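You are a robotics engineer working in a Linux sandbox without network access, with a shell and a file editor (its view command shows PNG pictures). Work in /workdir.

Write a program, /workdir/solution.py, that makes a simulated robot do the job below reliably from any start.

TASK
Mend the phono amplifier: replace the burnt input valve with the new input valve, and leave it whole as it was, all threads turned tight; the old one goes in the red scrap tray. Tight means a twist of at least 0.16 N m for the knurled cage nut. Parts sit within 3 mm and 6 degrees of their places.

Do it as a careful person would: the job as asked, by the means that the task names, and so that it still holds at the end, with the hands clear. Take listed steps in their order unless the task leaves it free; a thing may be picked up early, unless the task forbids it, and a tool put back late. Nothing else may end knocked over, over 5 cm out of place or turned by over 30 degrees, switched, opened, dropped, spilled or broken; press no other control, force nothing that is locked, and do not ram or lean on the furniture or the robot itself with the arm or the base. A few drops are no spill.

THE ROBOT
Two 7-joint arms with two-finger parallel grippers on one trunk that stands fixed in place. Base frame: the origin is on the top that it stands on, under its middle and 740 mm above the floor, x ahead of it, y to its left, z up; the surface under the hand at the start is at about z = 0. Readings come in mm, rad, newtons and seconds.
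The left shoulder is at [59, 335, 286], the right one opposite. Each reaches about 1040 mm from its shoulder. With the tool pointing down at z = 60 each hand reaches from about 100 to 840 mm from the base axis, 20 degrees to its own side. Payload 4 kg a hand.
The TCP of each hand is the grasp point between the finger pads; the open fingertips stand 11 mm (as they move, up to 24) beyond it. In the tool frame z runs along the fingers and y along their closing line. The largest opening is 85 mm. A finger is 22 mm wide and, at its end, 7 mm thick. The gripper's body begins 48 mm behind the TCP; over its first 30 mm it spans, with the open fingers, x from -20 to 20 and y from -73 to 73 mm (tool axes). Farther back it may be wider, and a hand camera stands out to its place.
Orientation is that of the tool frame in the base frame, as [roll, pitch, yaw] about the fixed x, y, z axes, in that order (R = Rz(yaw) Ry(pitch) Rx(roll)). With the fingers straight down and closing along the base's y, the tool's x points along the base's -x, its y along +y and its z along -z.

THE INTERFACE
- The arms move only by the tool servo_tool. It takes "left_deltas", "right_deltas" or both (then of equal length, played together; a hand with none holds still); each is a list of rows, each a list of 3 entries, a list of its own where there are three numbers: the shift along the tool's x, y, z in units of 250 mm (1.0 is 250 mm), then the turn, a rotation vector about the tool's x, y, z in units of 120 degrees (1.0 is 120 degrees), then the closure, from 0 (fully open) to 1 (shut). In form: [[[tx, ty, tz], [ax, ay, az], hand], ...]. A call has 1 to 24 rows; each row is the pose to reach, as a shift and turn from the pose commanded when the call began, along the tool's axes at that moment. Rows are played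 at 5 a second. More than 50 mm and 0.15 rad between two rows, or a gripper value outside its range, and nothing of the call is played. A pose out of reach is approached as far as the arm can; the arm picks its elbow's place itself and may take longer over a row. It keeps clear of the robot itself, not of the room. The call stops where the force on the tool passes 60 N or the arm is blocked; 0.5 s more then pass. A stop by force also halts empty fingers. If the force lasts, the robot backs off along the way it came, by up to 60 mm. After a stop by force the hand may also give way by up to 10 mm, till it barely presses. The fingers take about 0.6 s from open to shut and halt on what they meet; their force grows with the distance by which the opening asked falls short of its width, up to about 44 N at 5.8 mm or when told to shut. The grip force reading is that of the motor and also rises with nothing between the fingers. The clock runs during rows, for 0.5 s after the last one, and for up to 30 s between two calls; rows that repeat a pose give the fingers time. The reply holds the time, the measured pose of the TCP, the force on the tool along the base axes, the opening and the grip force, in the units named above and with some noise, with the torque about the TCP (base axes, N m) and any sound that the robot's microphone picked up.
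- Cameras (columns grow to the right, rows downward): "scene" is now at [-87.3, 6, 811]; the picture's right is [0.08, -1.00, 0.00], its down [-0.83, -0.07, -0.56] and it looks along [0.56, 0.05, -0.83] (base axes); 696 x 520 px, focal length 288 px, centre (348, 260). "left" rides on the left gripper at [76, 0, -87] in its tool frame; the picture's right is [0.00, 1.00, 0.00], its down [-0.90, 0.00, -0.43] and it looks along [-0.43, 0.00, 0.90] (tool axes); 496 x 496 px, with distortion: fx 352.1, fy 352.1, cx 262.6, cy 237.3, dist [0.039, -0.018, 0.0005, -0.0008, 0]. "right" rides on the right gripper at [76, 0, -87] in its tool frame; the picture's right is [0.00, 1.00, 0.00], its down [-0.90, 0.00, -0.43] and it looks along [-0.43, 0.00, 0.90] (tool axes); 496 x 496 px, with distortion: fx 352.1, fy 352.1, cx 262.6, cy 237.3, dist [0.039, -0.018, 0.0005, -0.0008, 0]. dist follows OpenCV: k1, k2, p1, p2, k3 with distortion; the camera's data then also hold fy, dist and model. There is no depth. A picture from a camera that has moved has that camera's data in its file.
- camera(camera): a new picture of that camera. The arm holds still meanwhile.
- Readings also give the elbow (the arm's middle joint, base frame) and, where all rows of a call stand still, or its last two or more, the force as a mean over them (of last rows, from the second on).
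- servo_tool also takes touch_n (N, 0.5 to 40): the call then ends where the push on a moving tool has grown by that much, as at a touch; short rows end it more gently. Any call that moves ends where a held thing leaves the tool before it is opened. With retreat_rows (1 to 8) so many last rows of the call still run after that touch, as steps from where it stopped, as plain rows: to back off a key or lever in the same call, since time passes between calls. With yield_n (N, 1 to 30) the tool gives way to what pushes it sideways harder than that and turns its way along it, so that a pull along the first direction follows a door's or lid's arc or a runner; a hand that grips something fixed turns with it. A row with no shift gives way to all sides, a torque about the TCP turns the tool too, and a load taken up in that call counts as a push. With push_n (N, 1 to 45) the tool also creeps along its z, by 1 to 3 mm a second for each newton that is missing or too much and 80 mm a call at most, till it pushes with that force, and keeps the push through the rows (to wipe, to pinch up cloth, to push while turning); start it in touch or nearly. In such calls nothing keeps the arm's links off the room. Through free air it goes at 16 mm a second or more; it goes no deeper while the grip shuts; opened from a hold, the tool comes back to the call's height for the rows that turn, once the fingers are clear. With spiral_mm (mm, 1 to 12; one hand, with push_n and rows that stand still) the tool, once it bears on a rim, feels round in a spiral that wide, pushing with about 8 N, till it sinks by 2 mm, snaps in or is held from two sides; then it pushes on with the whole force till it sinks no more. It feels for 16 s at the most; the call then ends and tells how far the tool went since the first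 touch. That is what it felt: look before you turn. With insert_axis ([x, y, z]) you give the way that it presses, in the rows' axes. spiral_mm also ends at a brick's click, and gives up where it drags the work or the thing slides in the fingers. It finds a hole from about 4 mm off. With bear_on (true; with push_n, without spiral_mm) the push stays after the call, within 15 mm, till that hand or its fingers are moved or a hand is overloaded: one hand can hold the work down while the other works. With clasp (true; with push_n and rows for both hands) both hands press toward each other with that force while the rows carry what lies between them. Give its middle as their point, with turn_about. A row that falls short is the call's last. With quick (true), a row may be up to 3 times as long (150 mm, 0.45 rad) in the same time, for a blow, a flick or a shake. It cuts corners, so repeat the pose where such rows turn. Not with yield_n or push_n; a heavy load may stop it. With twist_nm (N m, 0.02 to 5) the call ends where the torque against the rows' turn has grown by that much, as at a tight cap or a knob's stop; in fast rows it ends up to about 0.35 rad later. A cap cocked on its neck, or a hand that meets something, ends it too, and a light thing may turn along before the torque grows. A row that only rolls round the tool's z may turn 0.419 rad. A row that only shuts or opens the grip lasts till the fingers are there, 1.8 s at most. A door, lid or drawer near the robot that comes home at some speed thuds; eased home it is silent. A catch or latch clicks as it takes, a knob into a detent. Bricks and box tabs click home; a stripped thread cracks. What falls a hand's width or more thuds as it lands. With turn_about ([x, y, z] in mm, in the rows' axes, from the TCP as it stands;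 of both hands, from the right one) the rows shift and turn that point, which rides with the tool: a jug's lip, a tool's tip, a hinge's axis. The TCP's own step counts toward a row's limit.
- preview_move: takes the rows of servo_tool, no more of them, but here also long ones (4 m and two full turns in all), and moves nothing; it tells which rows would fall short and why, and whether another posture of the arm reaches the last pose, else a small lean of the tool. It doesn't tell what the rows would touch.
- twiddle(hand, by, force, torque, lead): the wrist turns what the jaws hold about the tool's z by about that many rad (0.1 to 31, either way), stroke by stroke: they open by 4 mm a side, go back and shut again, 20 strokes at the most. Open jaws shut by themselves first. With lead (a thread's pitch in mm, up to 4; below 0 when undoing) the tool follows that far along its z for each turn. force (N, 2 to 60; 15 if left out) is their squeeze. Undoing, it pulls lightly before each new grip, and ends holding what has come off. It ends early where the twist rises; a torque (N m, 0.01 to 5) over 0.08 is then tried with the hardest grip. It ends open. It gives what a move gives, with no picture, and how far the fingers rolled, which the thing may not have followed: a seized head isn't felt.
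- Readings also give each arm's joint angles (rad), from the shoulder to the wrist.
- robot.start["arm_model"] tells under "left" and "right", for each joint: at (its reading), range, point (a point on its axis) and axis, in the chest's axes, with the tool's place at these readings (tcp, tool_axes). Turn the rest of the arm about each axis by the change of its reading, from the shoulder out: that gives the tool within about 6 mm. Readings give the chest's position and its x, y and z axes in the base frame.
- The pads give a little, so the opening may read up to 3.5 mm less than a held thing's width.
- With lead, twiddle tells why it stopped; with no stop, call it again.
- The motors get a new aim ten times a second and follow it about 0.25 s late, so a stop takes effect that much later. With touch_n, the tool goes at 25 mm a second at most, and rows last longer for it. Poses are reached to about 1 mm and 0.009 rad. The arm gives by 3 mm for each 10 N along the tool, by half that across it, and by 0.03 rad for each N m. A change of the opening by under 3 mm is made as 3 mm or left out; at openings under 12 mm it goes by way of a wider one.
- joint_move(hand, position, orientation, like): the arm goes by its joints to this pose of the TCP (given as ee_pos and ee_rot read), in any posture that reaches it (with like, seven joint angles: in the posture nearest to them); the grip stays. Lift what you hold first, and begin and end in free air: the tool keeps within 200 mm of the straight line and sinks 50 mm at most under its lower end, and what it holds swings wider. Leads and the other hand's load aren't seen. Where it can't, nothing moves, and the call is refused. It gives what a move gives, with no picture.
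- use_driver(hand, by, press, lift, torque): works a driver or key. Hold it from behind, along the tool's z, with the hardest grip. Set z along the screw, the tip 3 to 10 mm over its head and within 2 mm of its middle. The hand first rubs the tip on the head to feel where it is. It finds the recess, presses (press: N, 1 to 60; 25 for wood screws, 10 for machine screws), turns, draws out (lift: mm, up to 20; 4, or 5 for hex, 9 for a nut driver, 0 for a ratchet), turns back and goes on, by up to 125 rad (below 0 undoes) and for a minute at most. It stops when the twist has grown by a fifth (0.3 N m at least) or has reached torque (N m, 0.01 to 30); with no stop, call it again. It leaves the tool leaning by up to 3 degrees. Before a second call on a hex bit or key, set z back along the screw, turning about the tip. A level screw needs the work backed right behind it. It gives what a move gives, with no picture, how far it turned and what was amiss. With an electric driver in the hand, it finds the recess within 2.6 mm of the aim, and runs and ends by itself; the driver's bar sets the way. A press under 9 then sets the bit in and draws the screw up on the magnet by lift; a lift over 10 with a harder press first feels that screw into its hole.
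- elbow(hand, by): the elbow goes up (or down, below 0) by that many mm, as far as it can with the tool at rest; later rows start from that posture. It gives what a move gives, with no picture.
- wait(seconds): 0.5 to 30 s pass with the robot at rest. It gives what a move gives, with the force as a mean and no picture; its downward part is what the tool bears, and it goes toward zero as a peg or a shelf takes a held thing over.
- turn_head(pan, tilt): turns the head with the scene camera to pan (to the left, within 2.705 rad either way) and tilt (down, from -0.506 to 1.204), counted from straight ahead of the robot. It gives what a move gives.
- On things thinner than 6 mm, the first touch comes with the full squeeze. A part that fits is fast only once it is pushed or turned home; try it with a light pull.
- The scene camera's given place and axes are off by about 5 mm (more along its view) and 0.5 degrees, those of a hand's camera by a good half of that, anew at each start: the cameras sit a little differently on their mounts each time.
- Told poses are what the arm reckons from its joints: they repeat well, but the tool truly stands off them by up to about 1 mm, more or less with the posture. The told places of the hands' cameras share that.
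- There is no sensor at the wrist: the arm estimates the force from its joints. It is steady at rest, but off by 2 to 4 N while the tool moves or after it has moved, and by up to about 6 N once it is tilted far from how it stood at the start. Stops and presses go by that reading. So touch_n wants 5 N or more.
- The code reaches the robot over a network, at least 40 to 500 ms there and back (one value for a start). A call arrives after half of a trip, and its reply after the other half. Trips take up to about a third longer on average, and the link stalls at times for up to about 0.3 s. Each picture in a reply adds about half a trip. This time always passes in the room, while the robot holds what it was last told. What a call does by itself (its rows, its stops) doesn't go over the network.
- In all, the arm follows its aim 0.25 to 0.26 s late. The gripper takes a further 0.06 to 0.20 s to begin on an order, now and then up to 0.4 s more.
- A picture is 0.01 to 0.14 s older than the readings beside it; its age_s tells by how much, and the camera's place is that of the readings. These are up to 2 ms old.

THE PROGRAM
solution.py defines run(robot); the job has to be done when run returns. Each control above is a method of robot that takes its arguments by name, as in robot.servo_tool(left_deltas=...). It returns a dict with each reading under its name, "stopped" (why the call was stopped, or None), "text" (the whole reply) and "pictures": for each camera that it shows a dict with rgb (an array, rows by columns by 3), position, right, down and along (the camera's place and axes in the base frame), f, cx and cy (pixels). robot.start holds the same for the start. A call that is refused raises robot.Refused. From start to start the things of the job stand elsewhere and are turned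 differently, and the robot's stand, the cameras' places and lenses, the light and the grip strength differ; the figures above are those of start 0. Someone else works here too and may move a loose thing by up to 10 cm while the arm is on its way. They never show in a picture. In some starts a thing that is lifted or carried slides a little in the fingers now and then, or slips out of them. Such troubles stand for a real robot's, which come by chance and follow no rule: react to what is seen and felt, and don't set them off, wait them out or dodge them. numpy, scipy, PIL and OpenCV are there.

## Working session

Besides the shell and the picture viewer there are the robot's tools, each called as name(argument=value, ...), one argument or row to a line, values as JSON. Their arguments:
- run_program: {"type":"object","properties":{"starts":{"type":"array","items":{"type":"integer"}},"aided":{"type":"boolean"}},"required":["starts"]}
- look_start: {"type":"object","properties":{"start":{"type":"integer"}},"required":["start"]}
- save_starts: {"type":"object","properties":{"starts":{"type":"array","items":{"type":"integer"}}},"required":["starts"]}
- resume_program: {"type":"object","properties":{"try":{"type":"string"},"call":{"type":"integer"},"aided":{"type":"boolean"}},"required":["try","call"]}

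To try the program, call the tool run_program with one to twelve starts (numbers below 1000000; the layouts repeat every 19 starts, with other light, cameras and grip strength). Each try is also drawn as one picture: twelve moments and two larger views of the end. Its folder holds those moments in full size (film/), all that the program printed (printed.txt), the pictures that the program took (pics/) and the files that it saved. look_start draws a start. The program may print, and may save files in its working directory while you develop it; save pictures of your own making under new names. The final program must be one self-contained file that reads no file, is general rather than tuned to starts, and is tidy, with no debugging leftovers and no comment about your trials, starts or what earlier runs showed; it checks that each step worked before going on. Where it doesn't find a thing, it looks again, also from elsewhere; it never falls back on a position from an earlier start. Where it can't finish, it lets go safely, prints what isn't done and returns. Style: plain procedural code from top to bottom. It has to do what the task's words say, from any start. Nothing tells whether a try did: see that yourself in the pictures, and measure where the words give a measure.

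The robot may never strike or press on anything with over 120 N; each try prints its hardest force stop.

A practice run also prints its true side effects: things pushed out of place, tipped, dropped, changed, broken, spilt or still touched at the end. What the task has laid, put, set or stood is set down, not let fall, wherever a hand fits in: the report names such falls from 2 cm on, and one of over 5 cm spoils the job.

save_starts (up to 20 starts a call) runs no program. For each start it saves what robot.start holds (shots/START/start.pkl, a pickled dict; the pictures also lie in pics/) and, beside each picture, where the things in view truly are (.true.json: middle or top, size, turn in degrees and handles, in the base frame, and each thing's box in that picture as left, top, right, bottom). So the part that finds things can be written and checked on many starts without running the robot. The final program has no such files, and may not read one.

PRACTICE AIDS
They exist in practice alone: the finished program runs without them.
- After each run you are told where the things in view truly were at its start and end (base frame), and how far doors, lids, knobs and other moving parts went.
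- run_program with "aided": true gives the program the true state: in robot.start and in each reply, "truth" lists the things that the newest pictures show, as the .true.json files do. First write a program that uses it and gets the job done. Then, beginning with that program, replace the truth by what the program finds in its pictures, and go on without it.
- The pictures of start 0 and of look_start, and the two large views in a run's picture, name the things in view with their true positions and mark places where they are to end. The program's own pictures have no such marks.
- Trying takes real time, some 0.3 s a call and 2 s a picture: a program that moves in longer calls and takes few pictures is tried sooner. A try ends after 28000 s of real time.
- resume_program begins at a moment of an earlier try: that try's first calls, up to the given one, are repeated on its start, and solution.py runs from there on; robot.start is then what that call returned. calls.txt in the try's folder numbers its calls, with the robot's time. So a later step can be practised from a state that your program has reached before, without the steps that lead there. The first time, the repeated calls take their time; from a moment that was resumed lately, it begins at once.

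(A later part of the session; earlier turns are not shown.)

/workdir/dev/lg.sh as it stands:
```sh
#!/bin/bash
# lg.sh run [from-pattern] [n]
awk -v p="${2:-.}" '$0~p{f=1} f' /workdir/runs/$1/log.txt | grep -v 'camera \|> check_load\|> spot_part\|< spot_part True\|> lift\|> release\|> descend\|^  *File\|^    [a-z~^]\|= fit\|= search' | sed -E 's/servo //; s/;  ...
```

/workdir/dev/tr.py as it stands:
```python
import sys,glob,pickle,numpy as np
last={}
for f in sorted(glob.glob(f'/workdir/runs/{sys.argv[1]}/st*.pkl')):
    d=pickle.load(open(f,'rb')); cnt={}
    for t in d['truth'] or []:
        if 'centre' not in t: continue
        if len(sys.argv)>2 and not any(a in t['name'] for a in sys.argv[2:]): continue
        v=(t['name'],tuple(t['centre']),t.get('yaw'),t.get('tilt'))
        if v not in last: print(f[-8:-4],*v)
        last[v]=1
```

run_program(
  starts=[20,21,22,23,24,25,27,28,29,33,34,35],
  aided=true,
)

```text
start 20: the program ran to its end; ended at 263 s after 124 calls; force stops 0; side effects: none; picture: runs/018_start20/film.png
truly, at the start (base frame, mm): phono amplifier chassis middle [460.0, -13.0, 74.0], turned 52.0 degrees; valve retainer bar middle [478.0, -27.0, 119.0], turned 52.0 degrees; valve cage middle [478.0, -27.0, 93.0], turned 52.0 degrees; output valve middle [477.0, -27.0, 87.0], turned 52.0 degrees; output valve middle [508.0, 12.0, 87.0], turned 52.0 degrees; new input valve middle [305.0, -73.0, 21.0], turned -163.0 degrees; valve shield middle [447.0, -66.0, 85.0], turned 52.0 degrees; knurled cage nut middle [423.0, -96.0, 134.0], turned 52.0 degrees; knurled cage nut middle [532.0, 42.0, 134.0], turned 52.0 degrees; burnt input valve middle [447.0, -66.0, 81.0], turned 52.0 degrees; red scrap tray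 top [599.0, 173.0, 15.0], turned 44.0 degrees; phono amplifier leaflet middle [273.0, 266.0, 133.0], turned 51.0 degrees; beige work board middle [422.0, -18.0, 10.0], turned 44.0 degrees; scrap tray middle [599.0, 173.0, 25.0], turned 44.0 degrees
truly, at the end (base frame, mm): phono amplifier chassis middle [460.0, -13.0, 74.0], turned 52.0 degrees; valve cage middle [478.0, -27.0, 93.0], turned 52.0 degrees; new input valve middle [274.0, -300.0, 21.0], turned 14.0 degrees; valve shield middle [447.0, -66.0, 85.0], turned 52.0 degrees; knurled cage nut middle [423.0, -96.0, 134.0], turned 52.0 degrees; knurled cage nut middle [532.0, 42.0, 134.0], turned 52.0 degrees; red scrap tray top [599.0, 173.0, 15.0], turned 44.0 degrees; postal scale middle [113.0, 792.0, 139.0], turned 135.0 degrees; cd mailer middle [14.0, 580.0, 138.0], turned 135.0 degrees
Trying again: the new valve isn't where it was
Trying again: the new valve has moved
Trying again: the new valve has moved
Trying again: the new valve has moved
Trying again: the new valve has moved
Trying again: the new valve has moved
Not done: stand up the new valve, take off the first nut, take off the second nut, take off the cage, take off the bar, take off the shield, scrap the burnt valve, fit the new valve, fit the shield, fit the bar, fit the cage, fit the second nut, fit the first nut

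start 21: the program ran to its end; ended at 960 s after 330 calls; force stops 0; side effects: none; picture: runs/018_start21/film.png
truly, at the start (base frame, mm): phono amplifier chassis middle [301.0, -133.0, 74.0], turned 8.0 degrees; valve retainer bar middle [304.0, -155.0, 119.0], turned 8.0 degrees; valve cage middle [304.0, -155.0, 93.0], turned 8.0 degrees; output valve middle [304.0, -155.0, 87.0], turned 8.0 degrees; output valve middle [354.0, -148.0, 87.0], turned 8.0 degrees; new input valve middle [501.0, -75.0, 21.0], turned 173.0 degrees; valve shield middle [255.0, -162.0, 85.0], turned 8.0 degrees; knurled cage nut middle [217.0, -168.0, 134.0], turned 8.0 degrees; knurled cage nut middle [391.0, -142.0, 134.0], turned 8.0 degrees; burnt input valve middle [255.0, -162.0, 81.0], turned 8.0 degrees; red scrap tray top [611.0, 173.0, 15.0], turned 46.0 degrees; beige work board middle [440.0, -23.0, 10.0], turned 46.0 degrees; scrap tray middle [611.0, 173.0, 25.0], turned 46.0 degrees; phono amplifier leaflet middle [200.0, 203.0, 133.0], turned 48.0 degrees
truly, at the end (base frame, mm): phono amplifier chassis middle [301.0, -133.0, 74.0], turned 8.0 degrees; valve retainer bar middle [305.0, -155.0, 119.0], turned 8.0 degrees; valve cage middle [304.0, -156.0, 93.0], turned 8.0 degrees; output valve middle [304.0, -155.0, 87.0], turned 8.0 degrees; output valve middle [354.0, -148.0, 87.0], turned 8.0 degrees; valve shield middle [255.0, -162.0, 85.0], turned 8.0 degrees; knurled cage nut middle [217.0, -168.0, 134.0], turned 2.0 degrees; knurled cage nut middle [391.0, -142.0, 134.0], turned -100.0 degrees; burnt input valve middle [608.0, 175.0, 25.0], turned 149.0 degrees; red scrap tray top [611.0, 173.0, 15.0], turned 46.0 degrees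; postal scale middle [113.0, 792.0, 139.0], turned 135.0 degrees; cd mailer middle [14.0, 580.0, 138.0], turned 135.0 degrees
Trying again: the new valve doesn't snap in
Trying again: the new valve doesn't snap in
The job is done.

start 22: the program ran to its end; ended at 897 s after 306 calls; force stops 0; side effects: none; picture: runs/018_start22/film.png
truly, at the start (base frame, mm): phono amplifier chassis middle [526.0, 36.0, 74.0], turned 89.0 degrees; valve retainer bar middle [548.0, 35.0, 119.0], turned 89.0 degrees; valve cage middle [548.0, 35.0, 93.0], turned 89.0 degrees; output valve middle [548.0, 35.0, 87.0], turned 89.0 degrees; output valve middle [549.0, 85.0, 87.0], turned 89.0 degrees; new input valve middle [570.0, 198.0, 21.0], turned -60.0 degrees; valve shield middle [547.0, -15.0, 85.0], turned 89.0 degrees; knurled cage nut middle [546.0, -53.0, 134.0], turned 89.0 degrees; knurled cage nut middle [549.0, 123.0, 134.0], turned 89.0 degrees; red scrap tray top [515.0, 346.0, 15.0], turned 90.0 degrees; phono amplifier leaflet middle [219.0, -6.0, 133.0], turned 88.0 degrees; scrap tray middle [515.0, 346.0, 25.0], turned 90.0 degrees; beige work board middle [530.0, 86.0, 10.0], turned 90.0 degrees
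truly, at the end (base frame, mm): phono amplifier chassis middle [526.0, 36.0, 74.0], turned 89.0 degrees; valve retainer bar middle [548.0, 35.0, 119.0], turned 89.0 degrees; valve cage middle [548.0, 35.0, 93.0], turned 89.0 degrees; output valve middle [548.0, 35.0, 87.0], turned 89.0 degrees; output valve middle [549.0, 85.0, 87.0], turned 89.0 degrees; valve shield middle [547.0, -15.0, 85.0], turned 89.0 degrees; knurled cage nut middle [546.0, -53.0, 134.0], turned -17.0 degrees; knurled cage nut middle [549.0, 123.0, 134.0], turned 1.0 degrees; burnt input valve middle [516.0, 355.0, 25.0], turned 1.0 degrees; red scrap tray top [515.0, 346.0, 15.0], turned 90.0 degrees; synth lead middle [279.0, 625.0, 3.0]; synth lead middle [279.0, 543.0, 3.0]; synth lead plug middle [387.0, 564.0, 7.0], turned 90.0 degrees; band t-shirt middle [252.0, -407.0, 39.0], its own corners (two of the hem, then the upper outer ends) [[189.0, -433.0, 1.0], [240.0, -386.0, 1.0], [351.0, -423.0, 1.0], [272.0, -448.0, 1.0]], the middle of its top edge [270.0, -427.0, 73.0], 15% lying open; synth lead plug middle [387.0, 646.0, 7.0], turned 90.0 degrees; synth lead plug middle [433.0, 608.0, 7.0], turned 90.0 degrees
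The job is done.

start 23: the simulator could not run this start; take another

start 24: the program ran to its end; ended at 882 s after 311 calls; force stops 0; side effects: none; picture: runs/018_start24/film.png
truly, at the start (base frame, mm): phono amplifier chassis middle [305.0, -158.0, 74.0], turned 37.0 degrees; valve retainer bar middle [318.0, -176.0, 119.0], turned 37.0 degrees; valve cage middle [318.0, -176.0, 93.0], turned 37.0 degrees; output valve middle [318.0, -176.0, 87.0], turned 37.0 degrees; output valve middle [358.0, -145.0, 87.0], turned 37.0 degrees; new input valve middle [428.0, 42.0, 21.0], turned 120.0 degrees; valve shield middle [278.0, -206.0, 85.0], turned 37.0 degrees; knurled cage nut middle [248.0, -229.0, 134.0], turned 37.0 degrees; knurled cage nut middle [388.0, -122.0, 134.0], turned 37.0 degrees; red scrap tray top [590.0, 164.0, 15.0], turned 44.0 degrees; beige work board middle [414.0, -28.0, 10.0], turned 44.0 degrees; scrap tray middle [590.0, 164.0, 25.0], turned 44.0 degrees
truly, at the end (base frame, mm): phono amplifier chassis middle [305.0, -158.0, 74.0], turned 37.0 degrees; valve retainer bar middle [318.0, -176.0, 119.0], turned 38.0 degrees; valve cage middle [318.0, -175.0, 93.0], turned 38.0 degrees; output valve middle [318.0, -175.0, 87.0], turned 37.0 degrees; output valve middle [358.0, -145.0, 87.0], turned 37.0 degrees; valve shield middle [278.0, -206.0, 86.0], turned 37.0 degrees; knurled cage nut middle [248.0, -229.0, 134.0], turned -38.0 degrees; knurled cage nut middle [388.0, -122.0, 134.0], turned 138.0 degrees; burnt input valve middle [585.0, 157.0, 25.0], turned 165.0 degrees; red scrap tray top [590.0, 164.0, 15.0], turned 44.0 degrees; cd mailer middle [14.0, 580.0, 138.0], turned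 135.0 degrees
Trying again: the first nut isn't where it was
The job is done.

start 25: the program ran to its end; ended at 269 s after 136 calls; force stops 0; side effects: none; picture: runs/018_start25/film.png
truly, at the start (base frame, mm): phono amplifier chassis middle [451.0, -46.0, 74.0], turned 45.0 degrees; valve retainer bar middle [466.0, -61.0, 119.0], turned 45.0 degrees; valve cage middle [466.0, -61.0, 93.0], turned 45.0 degrees; output valve middle [466.0, -61.0, 87.0], turned 45.0 degrees; output valve middle [502.0, -26.0, 87.0], turned 45.0 degrees; new input valve middle [660.0, 135.0, 21.0], turned 64.0 degrees; valve shield middle [431.0, -96.0, 85.0], turned 45.0 degrees; knurled cage nut middle [403.0, -123.0, 134.0], turned 45.0 degrees; knurled cage nut middle [529.0, 0.0, 134.0], turned 45.0 degrees; burnt input valve middle [431.0, -96.0, 81.0], turned 45.0 degrees; red scrap tray top [600.0, 191.0, 15.0], turned 45.0 degrees; phono amplifier leaflet middle [228.0, 215.0, 133.0], turned 45.0 degrees; beige work board middle [428.0, -5.0, 10.0], turned 45.0 degrees; scrap tray middle [600.0, 191.0, 25.0], turned 45.0 degrees
truly, at the end (base frame, mm): phono amplifier chassis middle [451.0, -46.0, 74.0], turned 45.0 degrees; valve cage middle [466.0, -61.0, 93.0], turned 45.0 degrees; new input valve middle [322.0, -292.0, 37.0], turned -147.0 degrees; valve shield middle [431.0, -96.0, 85.0], turned 45.0 degrees; knurled cage nut middle [403.0, -123.0, 134.0], turned 45.0 degrees; knurled cage nut middle [529.0, 0.0, 134.0], turned 45.0 degrees; red scrap tray top [600.0, 191.0, 15.0], turned 45.0 degrees; postal scale middle [113.0, 792.0, 139.0], turned 135.0 degrees; cd mailer middle [14.0, 580.0, 138.0], turned 135.0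 degrees
truly, parts that move: postal scale on button slides from 0 (shut) to 3 (open) mm: -0 at the start, -0 to -0 on the way, -0 at the end
Trying again: the right hand didn't get where it was sent (None)
Trying again: the right hand didn't get where it was sent (None)
Trying again: the right hand didn't get where it was sent (None)
Trying again: the right hand didn't get where it was sent (None)
Trying again: the right hand didn't get where it was sent (None)
Trying again: the right hand didn't get where it was sent (None)
Not done: take off the first nut, take off the second nut, take off the cage, take off the bar, take off the shield, scrap the burnt valve, fit the new valve, fit the shield, fit the bar, fit the cage, fit the second nut, fit the first nut

start 27: the program ran to its end; ended at 813 s after 310 calls; force stops 0; side effects: none; picture: runs/018_start27/film.png
truly, at the start (base frame, mm): phono amplifier chassis middle [294.0, -135.0, 74.0], turned 69.0 degrees; valve retainer bar middle [315.0, -143.0, 119.0], turned 69.0 degrees; valve cage middle [315.0, -143.0, 93.0], turned 69.0 degrees; output valve middle [315.0, -143.0, 87.0], turned 69.0 degrees; output valve middle [333.0, -96.0, 87.0], turned 69.0 degrees; new input valve middle [656.0, 142.0, 21.0], turned 137.0 degrees; valve shield middle [297.0, -189.0, 85.0], turned 69.0 degrees; knurled cage nut middle [283.0, -225.0, 134.0], turned 69.0 degrees; knurled cage nut middle [346.0, -61.0, 134.0], turned 69.0 degrees; burnt input valve middle [297.0, -189.0, 81.0], turned 69.0 degrees; red scrap tray top [602.0, 186.0, 15.0], turned 46.0 degrees; beige work board middle [433.0, -12.0, 10.0], turned 46.0 degrees; phono amplifier leaflet middle [236.0, 219.0,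 133.0], turned 48.0 degrees; scrap tray middle [602.0, 186.0, 25.0], turned 46.0 degrees
truly, at the end (base frame, mm): phono amplifier chassis middle [294.0, -135.0, 74.0], turned 69.0 degrees; valve retainer bar middle [315.0, -143.0, 119.0], turned 69.0 degrees; valve cage middle [314.0, -144.0, 95.0], turned 69.0 degrees; output valve middle [314.0, -143.0, 87.0], turned 69.0 degrees; output valve middle [332.0, -96.0, 87.0], turned 69.0 degrees; new input valve middle [296.0, -189.0, 81.0], turned 134.0 degrees; valve shield middle [296.0, -189.0, 85.0], turned 69.0 degrees; knurled cage nut middle [283.0, -225.0, 135.0], turned -50.0 degrees; knurled cage nut middle [346.0, -61.0, 135.0], turned -104.0 degrees; burnt input valve middle [599.0, 184.0, 25.0], turned -27.0 degrees; red scrap tray top [599.0, 188.0, 15.0], turned 46.0 degrees; postal scale middle [113.0, 792.0, 139.0], turned 135.0 degrees; cd mailer middle [14.0, 580.0, 138.0], turned 135.0 degrees
Trying again: the bar didn't come down on its place
The job is done.

start 28: the program ran to its end; ended at 425 s after 158 calls; force stops 0; side effects: none; picture: runs/018_start28/film.png
truly, at the start (base frame, mm): phono amplifier chassis middle [565.0, 0.0, 74.0], turned 73.0 degrees; valve retainer bar middle [587.0, -6.0, 119.0], turned 73.0 degrees; valve cage middle [587.0, -6.0, 93.0], turned 73.0 degrees; output valve middle [586.0, -6.0, 87.0], turned 73.0 degrees; output valve middle [601.0, 42.0, 87.0], turned 73.0 degrees; new input valve middle [597.0, 329.0, 21.0], turned 88.0 degrees; valve shield middle [572.0, -54.0, 85.0], turned 73.0 degrees; knurled cage nut middle [561.0, -90.0, 134.0], turned 73.0 degrees; knurled cage nut middle [612.0, 78.0, 134.0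], turned 73.0 degrees; red scrap tray top [499.0, 319.0, 15.0], turned 92.0 degrees; phono amplifier leaflet middle [203.0, -10.0, 133.0], turned 90.0 degrees; band t-shirt middle [252.0, -407.0, 39.0], its own corners (two of the hem, then the upper outer ends) [[189.0, -433.0, 1.0], [239.0, -386.0, 1.0], [351.0, -423.0, 1.0], [272.0, -448.0, 1.0]], the middle of its top edge [270.0, -427.0, 73.0], 15% lying open; beige work board middle [521.0, 60.0, 10.0], turned 92.0 degrees; scrap tray middle [499.0, 319.0, 25.0], turned 92.0 degrees
truly, at the end (base frame, mm): phono amplifier chassis middle [565.0, 0.0, 74.0], turned 73.0 degrees; valve retainer bar middle [587.0, -6.0, 119.0], turned 73.0 degrees; valve cage middle [587.0, -6.0, 93.0], turned 73.0 degrees; output valve middle [586.0, -6.0, 87.0], turned 73.0 degrees; output valve middle [601.0, 42.0, 87.0], turned 73.0 degrees; new input valve middle [407.0, 136.0, 37.0], turned 169.0 degrees; valve shield middle [572.0, -54.0, 85.0], turned 73.0 degrees; knurled cage nut middle [569.0, -179.0, 17.0], turned -6.0 degrees; knurled cage nut middle [612.0, 78.0, 134.0], turned 73.0 degrees; red scrap tray top [499.0, 319.0, 15.0], turned 92.0 degrees; synth lead middle [279.0, 625.0, 3.0]; synth lead middle [279.0, 543.0, 3.0]; synth lead plug middle [387.0, 564.0, 7.0], turned 90.0 degrees; synth lead plug middle [387.0, 646.0, 7.0], turned 90.0 degrees; band t-shirt middle [252.0, -407.0, 39.0], its own corners (two of the hem, then the upper outer ends) [[189.0, -433.0, 1.0], [239.0, -386.0, 1.0], [351.0, -423.0, 1.0], [272.0, -448.0, 1.0]], the middle of its top edge [270.0, -427.0, 73.0], 15% lying open; synth lead plug middle [433.0, 608.0, 7.0], turned 90.0 degrees
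Trying again: the left hand didn't get where it was sent (None)
Trying again: the left hand didn't get where it was sent (None)
Trying again: the left hand didn't get where it was sent (None)
Trying again: the left hand didn't get where it was sent (None)
Trying again: the left hand didn't get where it was sent (None)
Trying again: the left hand didn't get where it was sent (None)
Not done: take off the second nut, take off the cage, take off the bar, take off the shield, scrap the burnt valve, fit the new valve, fit the shield, fit the bar, fit the cage, fit the second nut, fit the first nut

start 29: the program ran to its end; ended at 410 s after 134 calls; force stops 0; side effects: none; picture: runs/018_start29/film.png
truly, at the start (base frame, mm): phono amplifier chassis middle [424.0, -26.0, 74.0], turned 156.0 degrees; valve retainer bar middle [433.0, -6.0, 119.0], turned 156.0 degrees; valve cage middle [433.0, -6.0, 93.0], turned 156.0 degrees; output valve middle [432.0, -6.0, 87.0], turned 156.0 degrees; output valve middle [387.0, 15.0, 87.0], turned 156.0 degrees; new input valve middle [356.0, 216.0, 21.0], turned 156.0 degrees; valve shield middle [478.0, -26.0, 85.0], turned 156.0 degrees; knurled cage nut middle [513.0, -41.0, 134.0], turned 156.0 degrees; knurled cage nut middle [352.0, 30.0, 134.0], turned 156.0 degrees; red scrap tray top [164.0, 179.0, 15.0], turned 136.0 degrees; phono amplifier leaflet middle [225.0, -252.0, 133.0], turned 135.0 degrees; beige work board middle [363.0, 10.0, 10.0], turned 136.0 degrees; scrap tray middle [164.0, 179.0, 25.0], turned 136.0 degrees
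truly, at the end (base frame, mm): phono amplifier chassis middle [423.0, -26.0, 74.0], turned 157.0 degrees; valve retainer bar middle [432.0, -6.0, 119.0], turned 157.0 degrees; valve cage middle [432.0, -6.0, 94.0], turned 157.0 degrees; output valve middle [431.0, -6.0, 87.0], turned 157.0 degrees; output valve middle [385.0, 14.0, 87.0], turned 157.0 degrees; new input valve middle [592.0, -127.0, 37.0], turned -26.0 degrees; knurled cage nut middle [254.0, -20.0, 17.0], turned 64.0 degrees; knurled cage nut middle [350.0, 29.0, 139.0], turned -138.0 degrees; red scrap tray top [164.0, 179.0, 15.0], turned 136.0 degrees; band t-shirt middle [537.0, -534.0, 39.0], its own corners (two of the hem, then the upper outer ends) [[511.0, -597.0, 1.0], [513.0, -528.0, 1.0], [618.0, -475.0, 1.0], [580.0, -549.0, 1.0]], the middle of its top edge [564.0, -535.0, 73.0], 15% lying open
Trying again: the second nut has left the fingers
Trying again: the left hand didn't get where it was sent (None)
Trying again: the left hand didn't get where it was sent (None)
Trying again: the left hand didn't get where it was sent (None)
Trying again: the left hand didn't get where it was sent (None)
Trying again: the left hand didn't get where it was sent (None)
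Not done: take off the second nut, take off the cage, take off the bar, take off the shield, scrap the burnt valve, fit the new valve, fit the shield, fit the bar, fit the cage, fit the second nut, fit the first nut

start 33: the program ran to its end; ended at 136 s after 81 calls; force stops 0; side effects: none; picture: runs/018_start33/film.png
truly, at the start (base frame, mm): phono amplifier chassis middle [343.0, -121.0, 74.0], turned 8.0 degrees; valve retainer bar middle [346.0, -143.0, 119.0], turned 8.0 degrees; valve cage middle [346.0, -143.0, 93.0], turned 8.0 degrees; output valve middle [346.0, -143.0, 87.0], turned 8.0 degrees; output valve middle [396.0, -136.0, 87.0], turned 8.0 degrees; new input valve middle [604.0, -96.0, 10.0], turned 128.0 degrees; valve shield middle [297.0, -150.0, 85.0], turned 8.0 degrees; knurled cage nut middle [259.0, -155.0, 134.0], turned 8.0 degrees; knurled cage nut middle [433.0, -131.0, 134.0], turned 8.0 degrees; burnt input valve middle [297.0, -150.0, 81.0], turned 8.0 degrees; red scrap tray top [601.0, 177.0, 15.0], turned 45.0 degrees; scrap tray middle [601.0, 177.0, 25.0], turned 45.0 degrees; beige work board middle [427.0, -17.0, 10.0], turned 45.0 degrees; phono amplifier leaflet middle [293.0, 271.0, 133.0], turned 39.0 degrees
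truly, at the end (base frame, mm): phono amplifier chassis middle [343.0, -121.0, 74.0], turned 8.0 degrees; valve retainer bar middle [346.0, -143.0, 119.0], turned 8.0 degrees; valve cage middle [346.0, -143.0, 93.0], turned 8.0 degrees; output valve middle [346.0, -143.0, 87.0], turned 8.0 degrees; output valve middle [396.0, -136.0, 87.0], turned 8.0 degrees; new input valve middle [604.0, -96.0, 10.0], turned 128.0 degrees; valve shield middle [297.0, -150.0, 85.0], turned 8.0 degrees; knurled cage nut middle [259.0, -155.0, 134.0], turned 8.0 degrees; knurled cage nut middle [433.0, -131.0, 134.0], turned 8.0 degrees; burnt input valve middle [297.0, -150.0, 81.0], turned 8.0 degrees; red scrap tray top [601.0, 177.0, 15.0], turned 45.0 degrees; postal scale middle [113.0, 792.0, 139.0], turned 135.0 degrees; cd mailer middle [14.0, 580.0, 138.0], turned 135.0 degrees
Trying again: the amplifier's outline isn't clear
Trying again: the amplifier's outline isn't clear
Trying again: the amplifier's outline isn't clear
Trying again: the amplifier's outline isn't clear
Trying again: the amplifier's outline isn't clear
Trying again: the amplifier's outline isn't clear
Not done: stand up the new valve, take off the first nut, take off the second nut, take off the cage, take off the bar, take off the shield, scrap the burnt valve, fit the new valve, fit the shield, fit the bar, fit the cage, fit the second nut, fit the first nut

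start 34: the program ran to its end; ended at 840 s after 387 calls; force stops 0; side effects: none; picture: runs/018_start34/film.png
truly, at the start (base frame, mm): phono amplifier chassis middle [395.0, -80.0, 74.0], turned 12.0 degrees; valve retainer bar middle [400.0, -102.0, 119.0], turned 12.0 degrees; valve cage middle [400.0, -102.0, 93.0], turned 12.0 degrees; output valve middle [399.0, -102.0, 87.0], turned 12.0 degrees; output valve middle [448.0, -91.0, 87.0], turned 12.0 degrees; new input valve middle [657.0, -44.0, 10.0], turned 159.0 degrees; valve shield middle [350.0, -112.0, 85.0], turned 12.0 degrees; knurled cage nut middle [313.0, -119.0, 134.0], turned 12.0 degrees; knurled cage nut middle [485.0, -84.0, 134.0], turned 12.0 degrees; red scrap tray top [594.0, 179.0, 15.0], turned 46.0 degrees; phono amplifier leaflet middle [285.0, 278.0, 133.0], turned 41.0 degrees; beige work board middle [425.0, -20.0, 10.0], turned 46.0 degrees
truly, at the end (base frame, mm): phono amplifier chassis middle [395.0, -81.0, 74.0], turned 12.0 degrees; valve retainer bar middle [400.0, -102.0, 119.0], turned 12.0 degrees; valve cage middle [399.0, -102.0, 94.0], turned 12.0 degrees; new input valve middle [351.0, -112.0, 81.0], turned -177.0 degrees; valve shield middle [351.0, -112.0, 86.0], turned 7.0 degrees; knurled cage nut middle [404.0, 58.0, 17.0], turned -177.0 degrees; knurled cage nut middle [294.0, 25.0, 17.0], turned 174.0 degrees; burnt input valve middle [594.0, 180.0, 25.0], turned 138.0 degrees; red scrap tray top [594.0, 179.0, 15.0], turned 46.0 degrees; postal scale middle [113.0, 792.0, 139.0], turned 135.0 degrees; cd mailer middle [14.0, 580.0, 138.0], turned 135.0 degrees
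Trying again: the shield doesn't snap in
Trying again: the shield doesn't snap in
Trying again: the cage isn't where it was
Trying again: the second nut isn't where it was
Trying again: the second nut isn't where it was
Trying again: the second nut isn't where it was
Trying again: the second nut isn't where it was
Trying again: the second nut isn't where it was
Trying again: the second nut isn't where it was
Not done: fit the second nut, fit the first nut

start 35: the program ran to its end; ended at 575 s after 201 calls; force stops 0; side effects: none; picture: runs/018_start35/film.png
truly, at the start (base frame, mm): phono amplifier chassis middle [455.0, -86.0, 74.0], turned 39.0 degrees; valve retainer bar middle [469.0, -103.0, 119.0], turned 39.0 degrees; valve cage middle [469.0, -103.0, 93.0], turned 39.0 degrees; output valve middle [469.0, -103.0, 87.0], turned 39.0 degrees; output valve middle [508.0, -71.0, 87.0], turned 39.0 degrees; new input valve middle [686.0, 17.0, 21.0], turned -149.0 degrees; valve shield middle [430.0, -134.0, 85.0], turned 39.0 degrees; knurled cage nut middle [400.0, -158.0, 134.0], turned 39.0 degrees; knurled cage nut middle [537.0, -47.0, 134.0], turned 39.0 degrees; burnt input valve middle [430.0, -134.0, 81.0], turned 39.0 degrees; red scrap tray top [607.0, 176.0, 15.0], turned 46.0 degrees; phono amplifier leaflet middle [268.0, 248.0, 133.0], turned 53.0 degrees; scrap tray middle [607.0, 176.0, 25.0], turned 46.0 degrees; beige work board middle [438.0, -21.0, 10.0], turned 46.0 degrees; synth lead plug middle [678.0, 349.0, 7.0], turned 45.0 degrees
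truly, at the end (base frame, mm): phono amplifier chassis middle [455.0, -86.0, 74.0], turned 39.0 degrees; valve retainer bar middle [633.0, 146.0, 45.0], turned -20.0 degrees; valve cage middle [258.0, -160.0, 46.0], turned -94.0 degrees; output valve middle [469.0, -103.0, 87.0], turned 39.0 degrees; output valve middle [508.0, -72.0, 87.0], turned 39.0 degrees; new input valve middle [425.0, 127.0, 37.0], turned -57.0 degrees; valve shield middle [430.0, -134.0, 85.0], turned 39.0 degrees; knurled cage nut middle [467.0, 89.0, 17.0], turned -60.0 degrees; knurled cage nut middle [525.0, 89.0, 17.0], turned -43.0 degrees; red scrap tray top [607.0, 176.0, 15.0], turned 46.0 degrees; postal scale middle [113.0, 792.0, 139.0], turned 135.0 degrees; cd mailer middle [14.0, 580.0, 138.0], turned 135.0 degrees
Trying again: the bar didn't come down on its place
Trying again: there is no room for the bar
Trying again: there is no room for the bar
Trying again: there is no room for the bar
Trying again: there is no room for the bar
Trying again: there is no room for the bar
there is no room for the bar
Not done: take off the bar, take off the shield, scrap the burnt valve, fit the new valve, fit the shield, fit the bar, fit the cage, fit the second nut, fit the first nut
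```

```bash
cd /workdir/dev; W=210 ./lg.sh 018_start20 "> stand_up new" 70; python tr.py 018_start20 new
```

```text
> stand_up new valve
 = choose_grip new valve None 
 = choose_grip new valve (left,[15.9,0,-26][-63.4,90,116.6]) 
 > pick new valve (left,[15.9,0,-26][-63.4,90,116.6])
  > grasp new valve left [15.9,0,-26][-63.4,90,116.6]
   #39 t98 l 13  [305,-73.2,92.1][103.6,0.2,-0.2] F [-0.5,-0.2,-0.3] Tz 0.04 w 30.8 g 0.0 q [-0.1,0.1,0.2] el53 
    = match_lying new valve None 
    !! Trouble the new valve isn't where it was
> recover
 #41 t99 l 1  [305.3,-73.5,92.5][103.7,0.3,-0.2] F [0,0.2,-0.6] Tz 0.02 w 30.8 g 0.1 q [-0.1,0.1,0.2] el53 
 #42 t101 l 6  [304.9,-73.1,132.6][103.7,0.3,-0.2] F [0,-1,-0.9] Tz -0.1 w 30.8 g 0.1 q [-0.1,0.1,0.2] el57 
> find_part new valve
 > survey 0.00
  #43 t104 l 9  [260,-243.7,302.4][109.1,-0.5,0] F [0.1,-0.2,-1.2] Tz 0.04 w 84.7 g 0.0 q [-0.1,0.1,0] el45 
  #45 t107 l 7  [394.4,-116.1,304.6][126.5,0.3,0.3] F [-0.4,-1.7,0] Tz -0.1 w 84.7 g 0.1 q [0,0,0] el55 
  #47 t109 l 6  [522.1,6.9,303.6][144.6,0.2,0.3] F [-1.3,-0.9,-0.3] Tz -0.03 w 84.7 g 0.1 q [0,0,0] el54 
  #49 t112 l 6  [622.6,146.3,305.7][161.5,5.9,-0.2] F [-0.3,-0.4,-0.7] Tz 0.01 w 84.7 g 0.1 q [0.2,-0.1,0.1] el54 
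  = measure amp ([477,-27.6,-0.3][51.7,0,0],0.96) 
  = measure tray ([598.2,172.5,0.2][44.1,0,0],0.95) 
  = measure board ([421.7,-19.3,-1.5][44,0,0],0.64) 
  = measure board ([421.6,-19.1,-2.4][44,0,0],0.72) 
 #51 t123 l 21  [238,-38.2,145.1][15.8,0,0] F [-0.1,-0.5,-0.2] Tz 0.04 w 84.7 g 0.1 q [-0.5,0.3,1.4] el62 
 #53 t128 l 20  [201.7,-38.4,143.9][164.5,-0.1,0.1] F [0.9,-1.1,-0.1] Tz -0.11 w 84.7 g 0.3 q [0.1,-0.1,-0.8] el66 
 = measure new valve ([205.7,-41.8,63][0,0,0],0.22) 
 = measure new valve ([205.5,-41.8,63][0,0,0],0.21) 
 = match_upright new valve None 
 = match_lying new valve [204.4,-26.7,21.2][-48.5,-90,0] 
< find_part [204.4,-26.7,21.2][-48.5,-90,0]
> stand_up new valve
 = choose_grip new valve None 
 = choose_grip new valve (left,[15.9,0,-26][-63.4,90,116.6]) 
 > pick new valve (left,[15.9,0,-26][-63.4,90,116.6])
  > grasp new valve left [15.9,0,-26][-63.4,90,116.6]
   #55 t131 l 5  [221.6,-45.4,92.5][131.4,-0.1,0] F [-0.9,-0.6,-0.1] Tz 0.12 w 36.5 g 0.2 q [0,0,-0.3] el59 
    = match_lying new valve [202.1,-24.1,21.2][-48.5,-90,0] 
   #57 t134 l 4 {'touch_n': 9} [219.5,-42.8,36.3][131.6,-0.1,0] F [-0.7,-0.9,0.1] Tz 0.09 w 36.5 g 0.2 q [0,0,-0.3] el53 
    = match_lying new valve [201.6,-22.6,21.2][-50,-90,0] 
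   #59 t136 l 1  [219.4,-42.9,36.7][131.6,0.3,-0.4] F [-0.4,-1.2,-0.2] Tz -0.03 w 20.7 g 39.5 q [0,0,-0.3] el53 
  < grasp [15.2,0,-26.4][-63.4,90,116.6]
  #60 t138 l 6  [219.6,-42.4,61.7][131.6,0.3,-0.4] F [0.7,-0.7,-1.8] Tz -0.18 w 20.7 g 40.0 q [0,0,-0.3] el56 
 = choose_spot new valve left [267.5,-272.7,21.2][-76,-90,0] cpu4.0
 > set_down [267.5,-272.7,21.2][-76,-90,0]
  #62 t145 l 9  [273,-297.7,62.2][104.1,0.2,0.4] F [0.1,-0.3,-1.2] Tz -0.1 w 20.7 g 40.2 q [-0.1,0.1,0] el28 
   #64 t149 l 13 {'touch_n': 6} [273.5,-298.3,36.6][103.7,-0.1,-0.2] F [-0.9,-0.3,0.3] Tz 0.03 w 20.7 g 39.3 q [-0.1,0.1,0] el26 ["stop 11 touch"]
  < descend 0.13
  #65 t150 l 1  [273.6,-298.1,37.3][103.6,-0.1,-0.2] F [-1.2,-1.3,-0.5] Tz -0.01 w 20.7 g 39.6 q [-0.1,0.1,0] el26 
   #66 t152 l 1  [273.6,-298.1,37.5][103.6,-0.1,-0.2] F [-1.1,-1.6,-0.3] Tz -0.03 w 35.9 g 0.1 q [-0.1,0.1,0] el26 
   #67 t153 l 4  [273.4,-298.3,92.9][103.6,-0.1,-0.2] F [-0.7,-1.6,-0.1] Tz -0.15 w 35.9 g 0.2 q [-0.1,0.1,0] el30 
  = match_lying new valve [270,-273.7,21.2][-81.5,-90,0] 
 = choose_grip new valve (left,[16.5,0,-15.1][180,-44.2,0]^) 
 > pick new valve (left,[16.5,0,-15.1][180,-44.2,0]^)
  > grasp new valve left [16.5,0,-15.1][180,-44.2,0]^
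   #69 t156 l 7  [265.6,-248.9,76][98.5,46.2,0] F [-1.8,0.1,0.2] Tz 0.1 w 35.9 g 0.0 q [-0.3,0.2,0.2] el44 
    = match_lying new valve [278.8,-316.5,21.2][106.5,-90,0] 
   !! Trouble the new valve has moved
> recover
 #71 t158 l 1  [265.6,-248.9,75.4][98.6,46.1,-0.1] F [-1.8,-0.5,0.5] Tz 0.15 w 35.9 g 0.1 q [-0.3,0.2,0.2] el44 
 #72 t160 l 6  [265.9,-249,114.9][98.6,46.1,-0.1] F [-1.1,-0.8,-0.1] Tz 0.1 w 35.9 g 0.0 q [-0.3,0.2,0.1] el50 
 > survey
  #73 t163 l 8  [261.5,-243.2,304.9][109.1,-0.1,0.2] F [-0.3,-0.3,0.5] Tz 0.02 w 85.1 g 0.0 q [-0.2,0.2,-0.1] el45 
  #75 t166 l 7  [393.1,-116.3,303.5][126.8,0.1,0.2] F [0.3,-1.1,0] Tz -0.17 w 85.1 g 0.1 q [-0.2,0.1,-0.1] el54 
  #77 t168 l 6  [522.2,5.9,304.5][144.3,0,0.2] F [-0.9,-0.9,-0.6] Tz -0.02 w 85.1 g 0.1 q [-0.1,0,0] el53 
  #79 t170 l 6  [622.8,146.1,305.2][161.5,5.8,0] F [-0.7,-1.2,-0.2] Tz 0.05 w 85.1 g 0.1 q [0,0,0] el54 
  = measure amp ([477,-27.6,-0.3][51.9,0,0],0.88) 
  = measure tray ([598.1,172.3,0.2][44.1,0,0],0.92) 
  = measure board ([421.6,-19.5,-1.2][44,0,0],0.57) 
  = measure board ([421.6,-19.3,-2.1][44,0,0],0.68) 
> stand_up new valve
 = choose_grip new valve None 
 = choose_grip new valve (left,[15.9,0,-26][180,-90,180]) 
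0006 new input valve (305.0, -73.0, 21.0) -163.0 92
0040 new input valve (252.0, -53.0, 21.0) 39.0 90
0044 new input valve (220.0, -45.0, 21.0) 42.0 90
0061 new input valve (221.0, -44.0, 46.0) 42.0 90
0063 new input valve (274.0, -299.0, 47.0) 14.0 90
0068 new input valve (274.0, -300.0, 21.0) 14.0 90
```

```bash
cd /workdir/dev && for s in 25 28 29; do echo == $s; n=$(grep -n "didn't get where" ../runs/018_start$s/log.txt | head -1 | cut -d: -f1); sed -n "$((n-14)),$((n+10))p" ../runs/018_start$s/log.txt | grep -v '= fit\|camera' | cut -c1-330; done
```

```text
== 25
  #68 t163 servo r 1  [335.0, -303.7, 45.9][135.5, -44.3, 0.0] F [1.2, -0.1, -0.4] Tz 0.05 w 20.4 g 45.0 q [-2.1, 2.3, -2.7] el22 
  > release [322.7, -291.8, 63.0][-44.4, -0.0, 0.0]
   #69 t164 servo r 1  [334.6, -303.5, 45.7][135.9, -44.2, -0.1] F [1.6, 0.9, 0.6] Tz 0.01 w 36.4 g 0.1 q [-2.1, 2.3, -2.7] el22 
   #70 t166 servo r 4  [362.1, -330.8, 85.3][135.8, -44.2, -0.1] F [0.2, 3.2, -0.3] Tz 0.16 w 36.4 g 0.1 q [-2.0, 2.3, -2.7] el24 
 > spot_part (view) new valve
  = measure new valve ([319.8, -290.6, 63.0][-44.4, -0.0, 0.0],0.49) 
> remove first nut
 > stand_up first nut
 > pick first nut (right,[0.0, 0.0, 14.0][58.2, -0.0, 0.0]^)
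  > grasp first nut right [0.0, 0.0, 14.0][58.2, -0.0, 0.0]^
   #72 t168 servo r 11  [383.3, -223.3, 149.6][117.5, -20.2, 6.5] F [-0.4, 1.9, -1.2] Tz 0.03 w 39.3 g 0.1 q [-1.3, 2.1, -3.1] el16 ['right hand out of reach, approached as far as the arm can: row 6 (row 6: joint 6, 7 at its end (1 is at the shoulder); short by 8.0 mm and 0.035 rad)']
   #73 t169 servo r 5  [383.3, -223.4, 149.6][117.6, -20.4, 6.4] F [0.0, 2.1, -0.4] Tz -0.02 w 39.3 g 0.0 q [-1.3, 2.1, -3.1] el16 ['right hand out of reach, approached as far as the arm can: row 1 (row 1: joint 6, 7 at its end (1 is at the shoulder); short by 23.0 mm and 0.087 rad)']
   !! Trouble the right hand didn't get where it was sent (None)
> recover
 #74 t170 servo r 1  [383.3, -223.4, 149.5][117.6, -20.4, 6.4] F [-0.1, 2.1, -0.4] Tz -0.01 w 39.3 g 0.1 q [-1.3, 2.1, -3.1] el16 
 #75 t171 servo r 6  [381.8, -224.5, 161.9][117.7, -20.2, 5.9] F [-1.0, 1.9, -1.2] Tz -0.15 w 39.3 g 0.1 q [-1.3, 2.1, -3.1] el18 ['right hand out of reach, approached as far as the arm can: row 3 (row 3: joint 6, 7 at its end (1 is at the shoulder); short by 8.0 mm and 0.0 rad)']
 > survey
  #76 t175 servo r 16  [286.9, -192.5, 304.8][-147.7, -0.0, -0.1] F [1.5, 0.4, -1.9] Tz -0.07 w 85.2 g 0.1 q [-1.0, 2.5, -2.1] el48 
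  #78 t177 servo r 6  [407.7, -64.5, 303.3][-142.3, -0.2, 0.1] F [0.4, -0.7, -0.4] Tz 0.06 w 85.2 g 0.1 q [-1.4, 2.3, -2.3] el40 
  #80 t180 servo r 6  [526.8, 56.7, 304.0][-139.9, -0.1, -0.1] F [-1.1, -0.8, -0.4] Tz -0.08 w 85.2 g 0.0 q [-1.6, 2.0, -2.7] el31 
== 28
    #112 t347 servo r 4  [569.3, -177.7, 93.6][-154.2, 0.1, -0.1] F [0.7, -0.7, 0.9] Tz 0.17 w 39.2 g 0.0 q [0.1, -0.1, 0.2] el48 
  > spot_part (view) first nut
   = measure first nut ([569.7, -178.2, 23.2][-178.4, -0.0, 0.0],0.96) 
> remove second nut
 > stand_up second nut
 > pick second nut (left,[0.0, 0.0, 14.0][-26.7, -0.0, 0.0]^)
  > grasp second nut left [0.0, 0.0, 14.0][-26.7, -0.0, 0.0]^
   #114 t352 servo r 20  [289.0, -589.0, 402.5][131.6, -0.0, 0.1] F [1.7, 0.2, 0.0] Tz -0.07 w 39.2 g 0.0 q [0.6, -0.0, 0.1] el85 
   #115 t358 servo l 24  [600.0, 98.5, 217.3][53.5, -0.1, 0.1] F [-3.2, 1.0, -0.1] Tz 0.03 w 39.2 g 0.0 q [1.8, 1.0, 1.2] el30 
   #116 t359 elbow l 0 {'by': 99.28362396734889} [600.0, 98.4, 218.3][53.6, -0.1, 0.0] F [-1.2, 0.6, -1.0] Tz 0.12 w 39.2 g 0.1 q [1.9, 0.9, 1.3] el35 ['left hand out of reach, approached as far as the arm can: row 1']
   #117 t360 servo l 1  [607.7, 87.8, 212.5][49.7, 0.1, -0.1] F [-2.7, 0.1, -0.7] Tz 0.05 w 39.2 g 0.0 q [1.6, 1.2, 1.3] el25 ['left hand out of reach, approached as far as the arm can: row 1 (row 1: joint 1 at its end (1 is at the shoulder); short by 12.0 mm and 0.052 rad)']
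   #118 t361 servo l 1  [607.6, 87.8, 212.7][49.7, 0.1, -0.1] F [-2.6, 0.1, -0.7] Tz 0.05 w 39.2 g 0.0 q [1.6, 1.2, 1.3] el25 ['left hand out of reach, approached as far as the arm can: row 1 (row 1: joint 1 at its end (1 is at the shoulder); short by 12.0 mm and 0.052 rad)']
   !! Trouble the left hand didn't get where it was sent (None)
> recover
 #119 t362 servo l 1  [607.6, 87.8, 212.6][49.7, 0.1, -0.1] F [-2.7, 0.1, -0.8] Tz 0.05 w 39.2 g 0.0 q [1.6, 1.2, 1.3] el25 
 > survey
  #120 t367 servo l 18  [564.4, 319.9, 304.3][178.1, 0.1, 0.3] F [-0.9, -0.2, -0.3] Tz 0.1 w 85.3 g 0.0 q [1.8, 0.8, -0.5] el46 
  #122 t369 servo l 7  [568.2, 134.9, 302.4][159.0, -0.1, -0.5] F [-0.8, 1.4, -0.3] Tz 0.11 w 85.3 g 0.1 q [1.8, 0.8, -0.5] el42 
  #124 t371 servo l 6  [560.1, 71.9, 304.8][152.8, 2.7, 0.3] F [-1.1, 1.1, -1.7] Tz 0.04 w 85.3 g 0.1 q [1.7, 1.0, -0.6] el37 ['left hand out of reach, approached as far as the arm can: row 3 (row 3: joint 1 at its end (1 is at the shoulder); short by 16.0 mm and 0.035 rad)']
  #125 t372 servo l 3  [559.7, 71.1, 304.4][152.9, 2.7, 0.4] F [-0.7, 0.6, -0.4] Tz 0.06 w 85.3 g 0.0 q [1.6, 1.0, -0.6] el36 ['left hand out of reach, approached as far as the arm can: row 1 (row 1: joint 1 at its end (1 is at the shoulder); short by 31.0 mm and 0.052 rad)']
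  !! Trouble the left hand didn't get where it was sent (None)
== 29
   !! Trouble the second nut has left the fingers
> recover
 #113 t381 servo l 1  [349.9, 29.0, 181.3][-24.9, -0.2, 0.2] F [-1.3, 0.1, -1.0] Tz 0.07 w 14.7 g 0.0 q [1.2, -0.6, -2.9] el55 
 #114 t383 servo l 6  [349.3, 29.2, 221.7][-24.9, -0.2, 0.2] F [-0.1, 1.4, -0.7] Tz -0.04 w 14.7 g 0.0 q [1.3, -0.6, -2.9] el56 
> find_part second nut
 > survey 0.00
  #115 t388 servo l 24  [228.8, 171.1, 294.2][158.7, 0.2, 0.3] F [-0.2, -0.3, -0.9] Tz 0.03 w 85.3 g 0.0 q [0.8, 0.3, -0.8] el71 
  #116 t390 servo l 3  [213.5, 188.2, 303.6][136.4, 0.1, -0.2] F [1.1, 1.1, 1.5] Tz -0.02 w 85.3 g 0.0 q [0.8, 0.3, -0.6] el65 
  #118 t392 servo l 6  [340.2, 68.1, 303.3][136.5, -0.3, 0.1] F [-0.9, 0.4, -0.1] Tz 0.04 w 85.3 g 0.0 q [1.8, 0.4, -0.4] el67 
  #120 t394 servo l 6  [382.5, 28.4, 304.5][136.6, -0.1, 0.1] F [-0.2, -0.4, 0.6] Tz -0.04 w 85.3 g 0.0 q [1.7, 0.7, -0.6] el50 ['left hand out of reach, approached as far as the arm can: row 3 (row 3: joint 1 at its end (1 is at the shoulder); short by 27.0 mm and 0.0 rad)']
  #121 t394 servo l 3  [384.7, 27.4, 304.9][136.9, 0.3, 0.1] F [-0.1, 1.6, 0.6] Tz 0.02 w 85.3 g 0.2 q [1.7, 0.7, -0.6] el50 ['left hand out of reach, approached as far as the arm can: row 1 (row 1: joint 1 at its end (1 is at the shoulder); short by 35.0 mm and 0.0 rad)']
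  !! Trouble the left hand didn't get where it was sent (None)
> recover
 #122 t395 servo l 1  [384.7, 27.4, 304.8][136.9, 0.3, 0.1] F [-0.2, 1.9, 0.2] Tz 0.03 w 85.3 g 0.0 q [1.7, 0.7, -0.6] el50 
> find_part second nut
 > survey 0.00
  #123 t396 servo l 8  [386.6, 26.3, 306.1][136.9, 0.7, 0.5] F [-0.4, -0.3, -0.8] Tz -0.01 w 85.3 g 0.1 q [1.6, 0.7, -0.6] el50 ['left hand out of reach, approached as far as the arm can: row 1 (row 1: joint 1 at its end (1 is at the shoulder); short by 25.0 mm and 0.017 rad)']
  #124 t397 servo l 6  [388.5, 25.6, 305.7][136.9, 0.7, 0.5] F [-0.5, 1.4, 0.5] Tz 0.05 w 85.3 g 0.1 q [1.7, 0.7, -0.6] el50 ['left hand out of reach, approached as far as the arm can: row 1 (row 1: joint 1 at its end (1 is at the shoulder); short by 36.0 mm and 0.035 rad)']
  !! Trouble the left hand didn't get where it was sent (None)
> recover
 #125 t398 servo l 1  [388.5, 25.7, 305.8][136.9, 0.7, 0.5] F [-0.5, 1.2, 0.5] Tz 0.06 w 85.3 g 0.0 q [1.7, 0.7, -0.6] el50 
> find_part second nut
```

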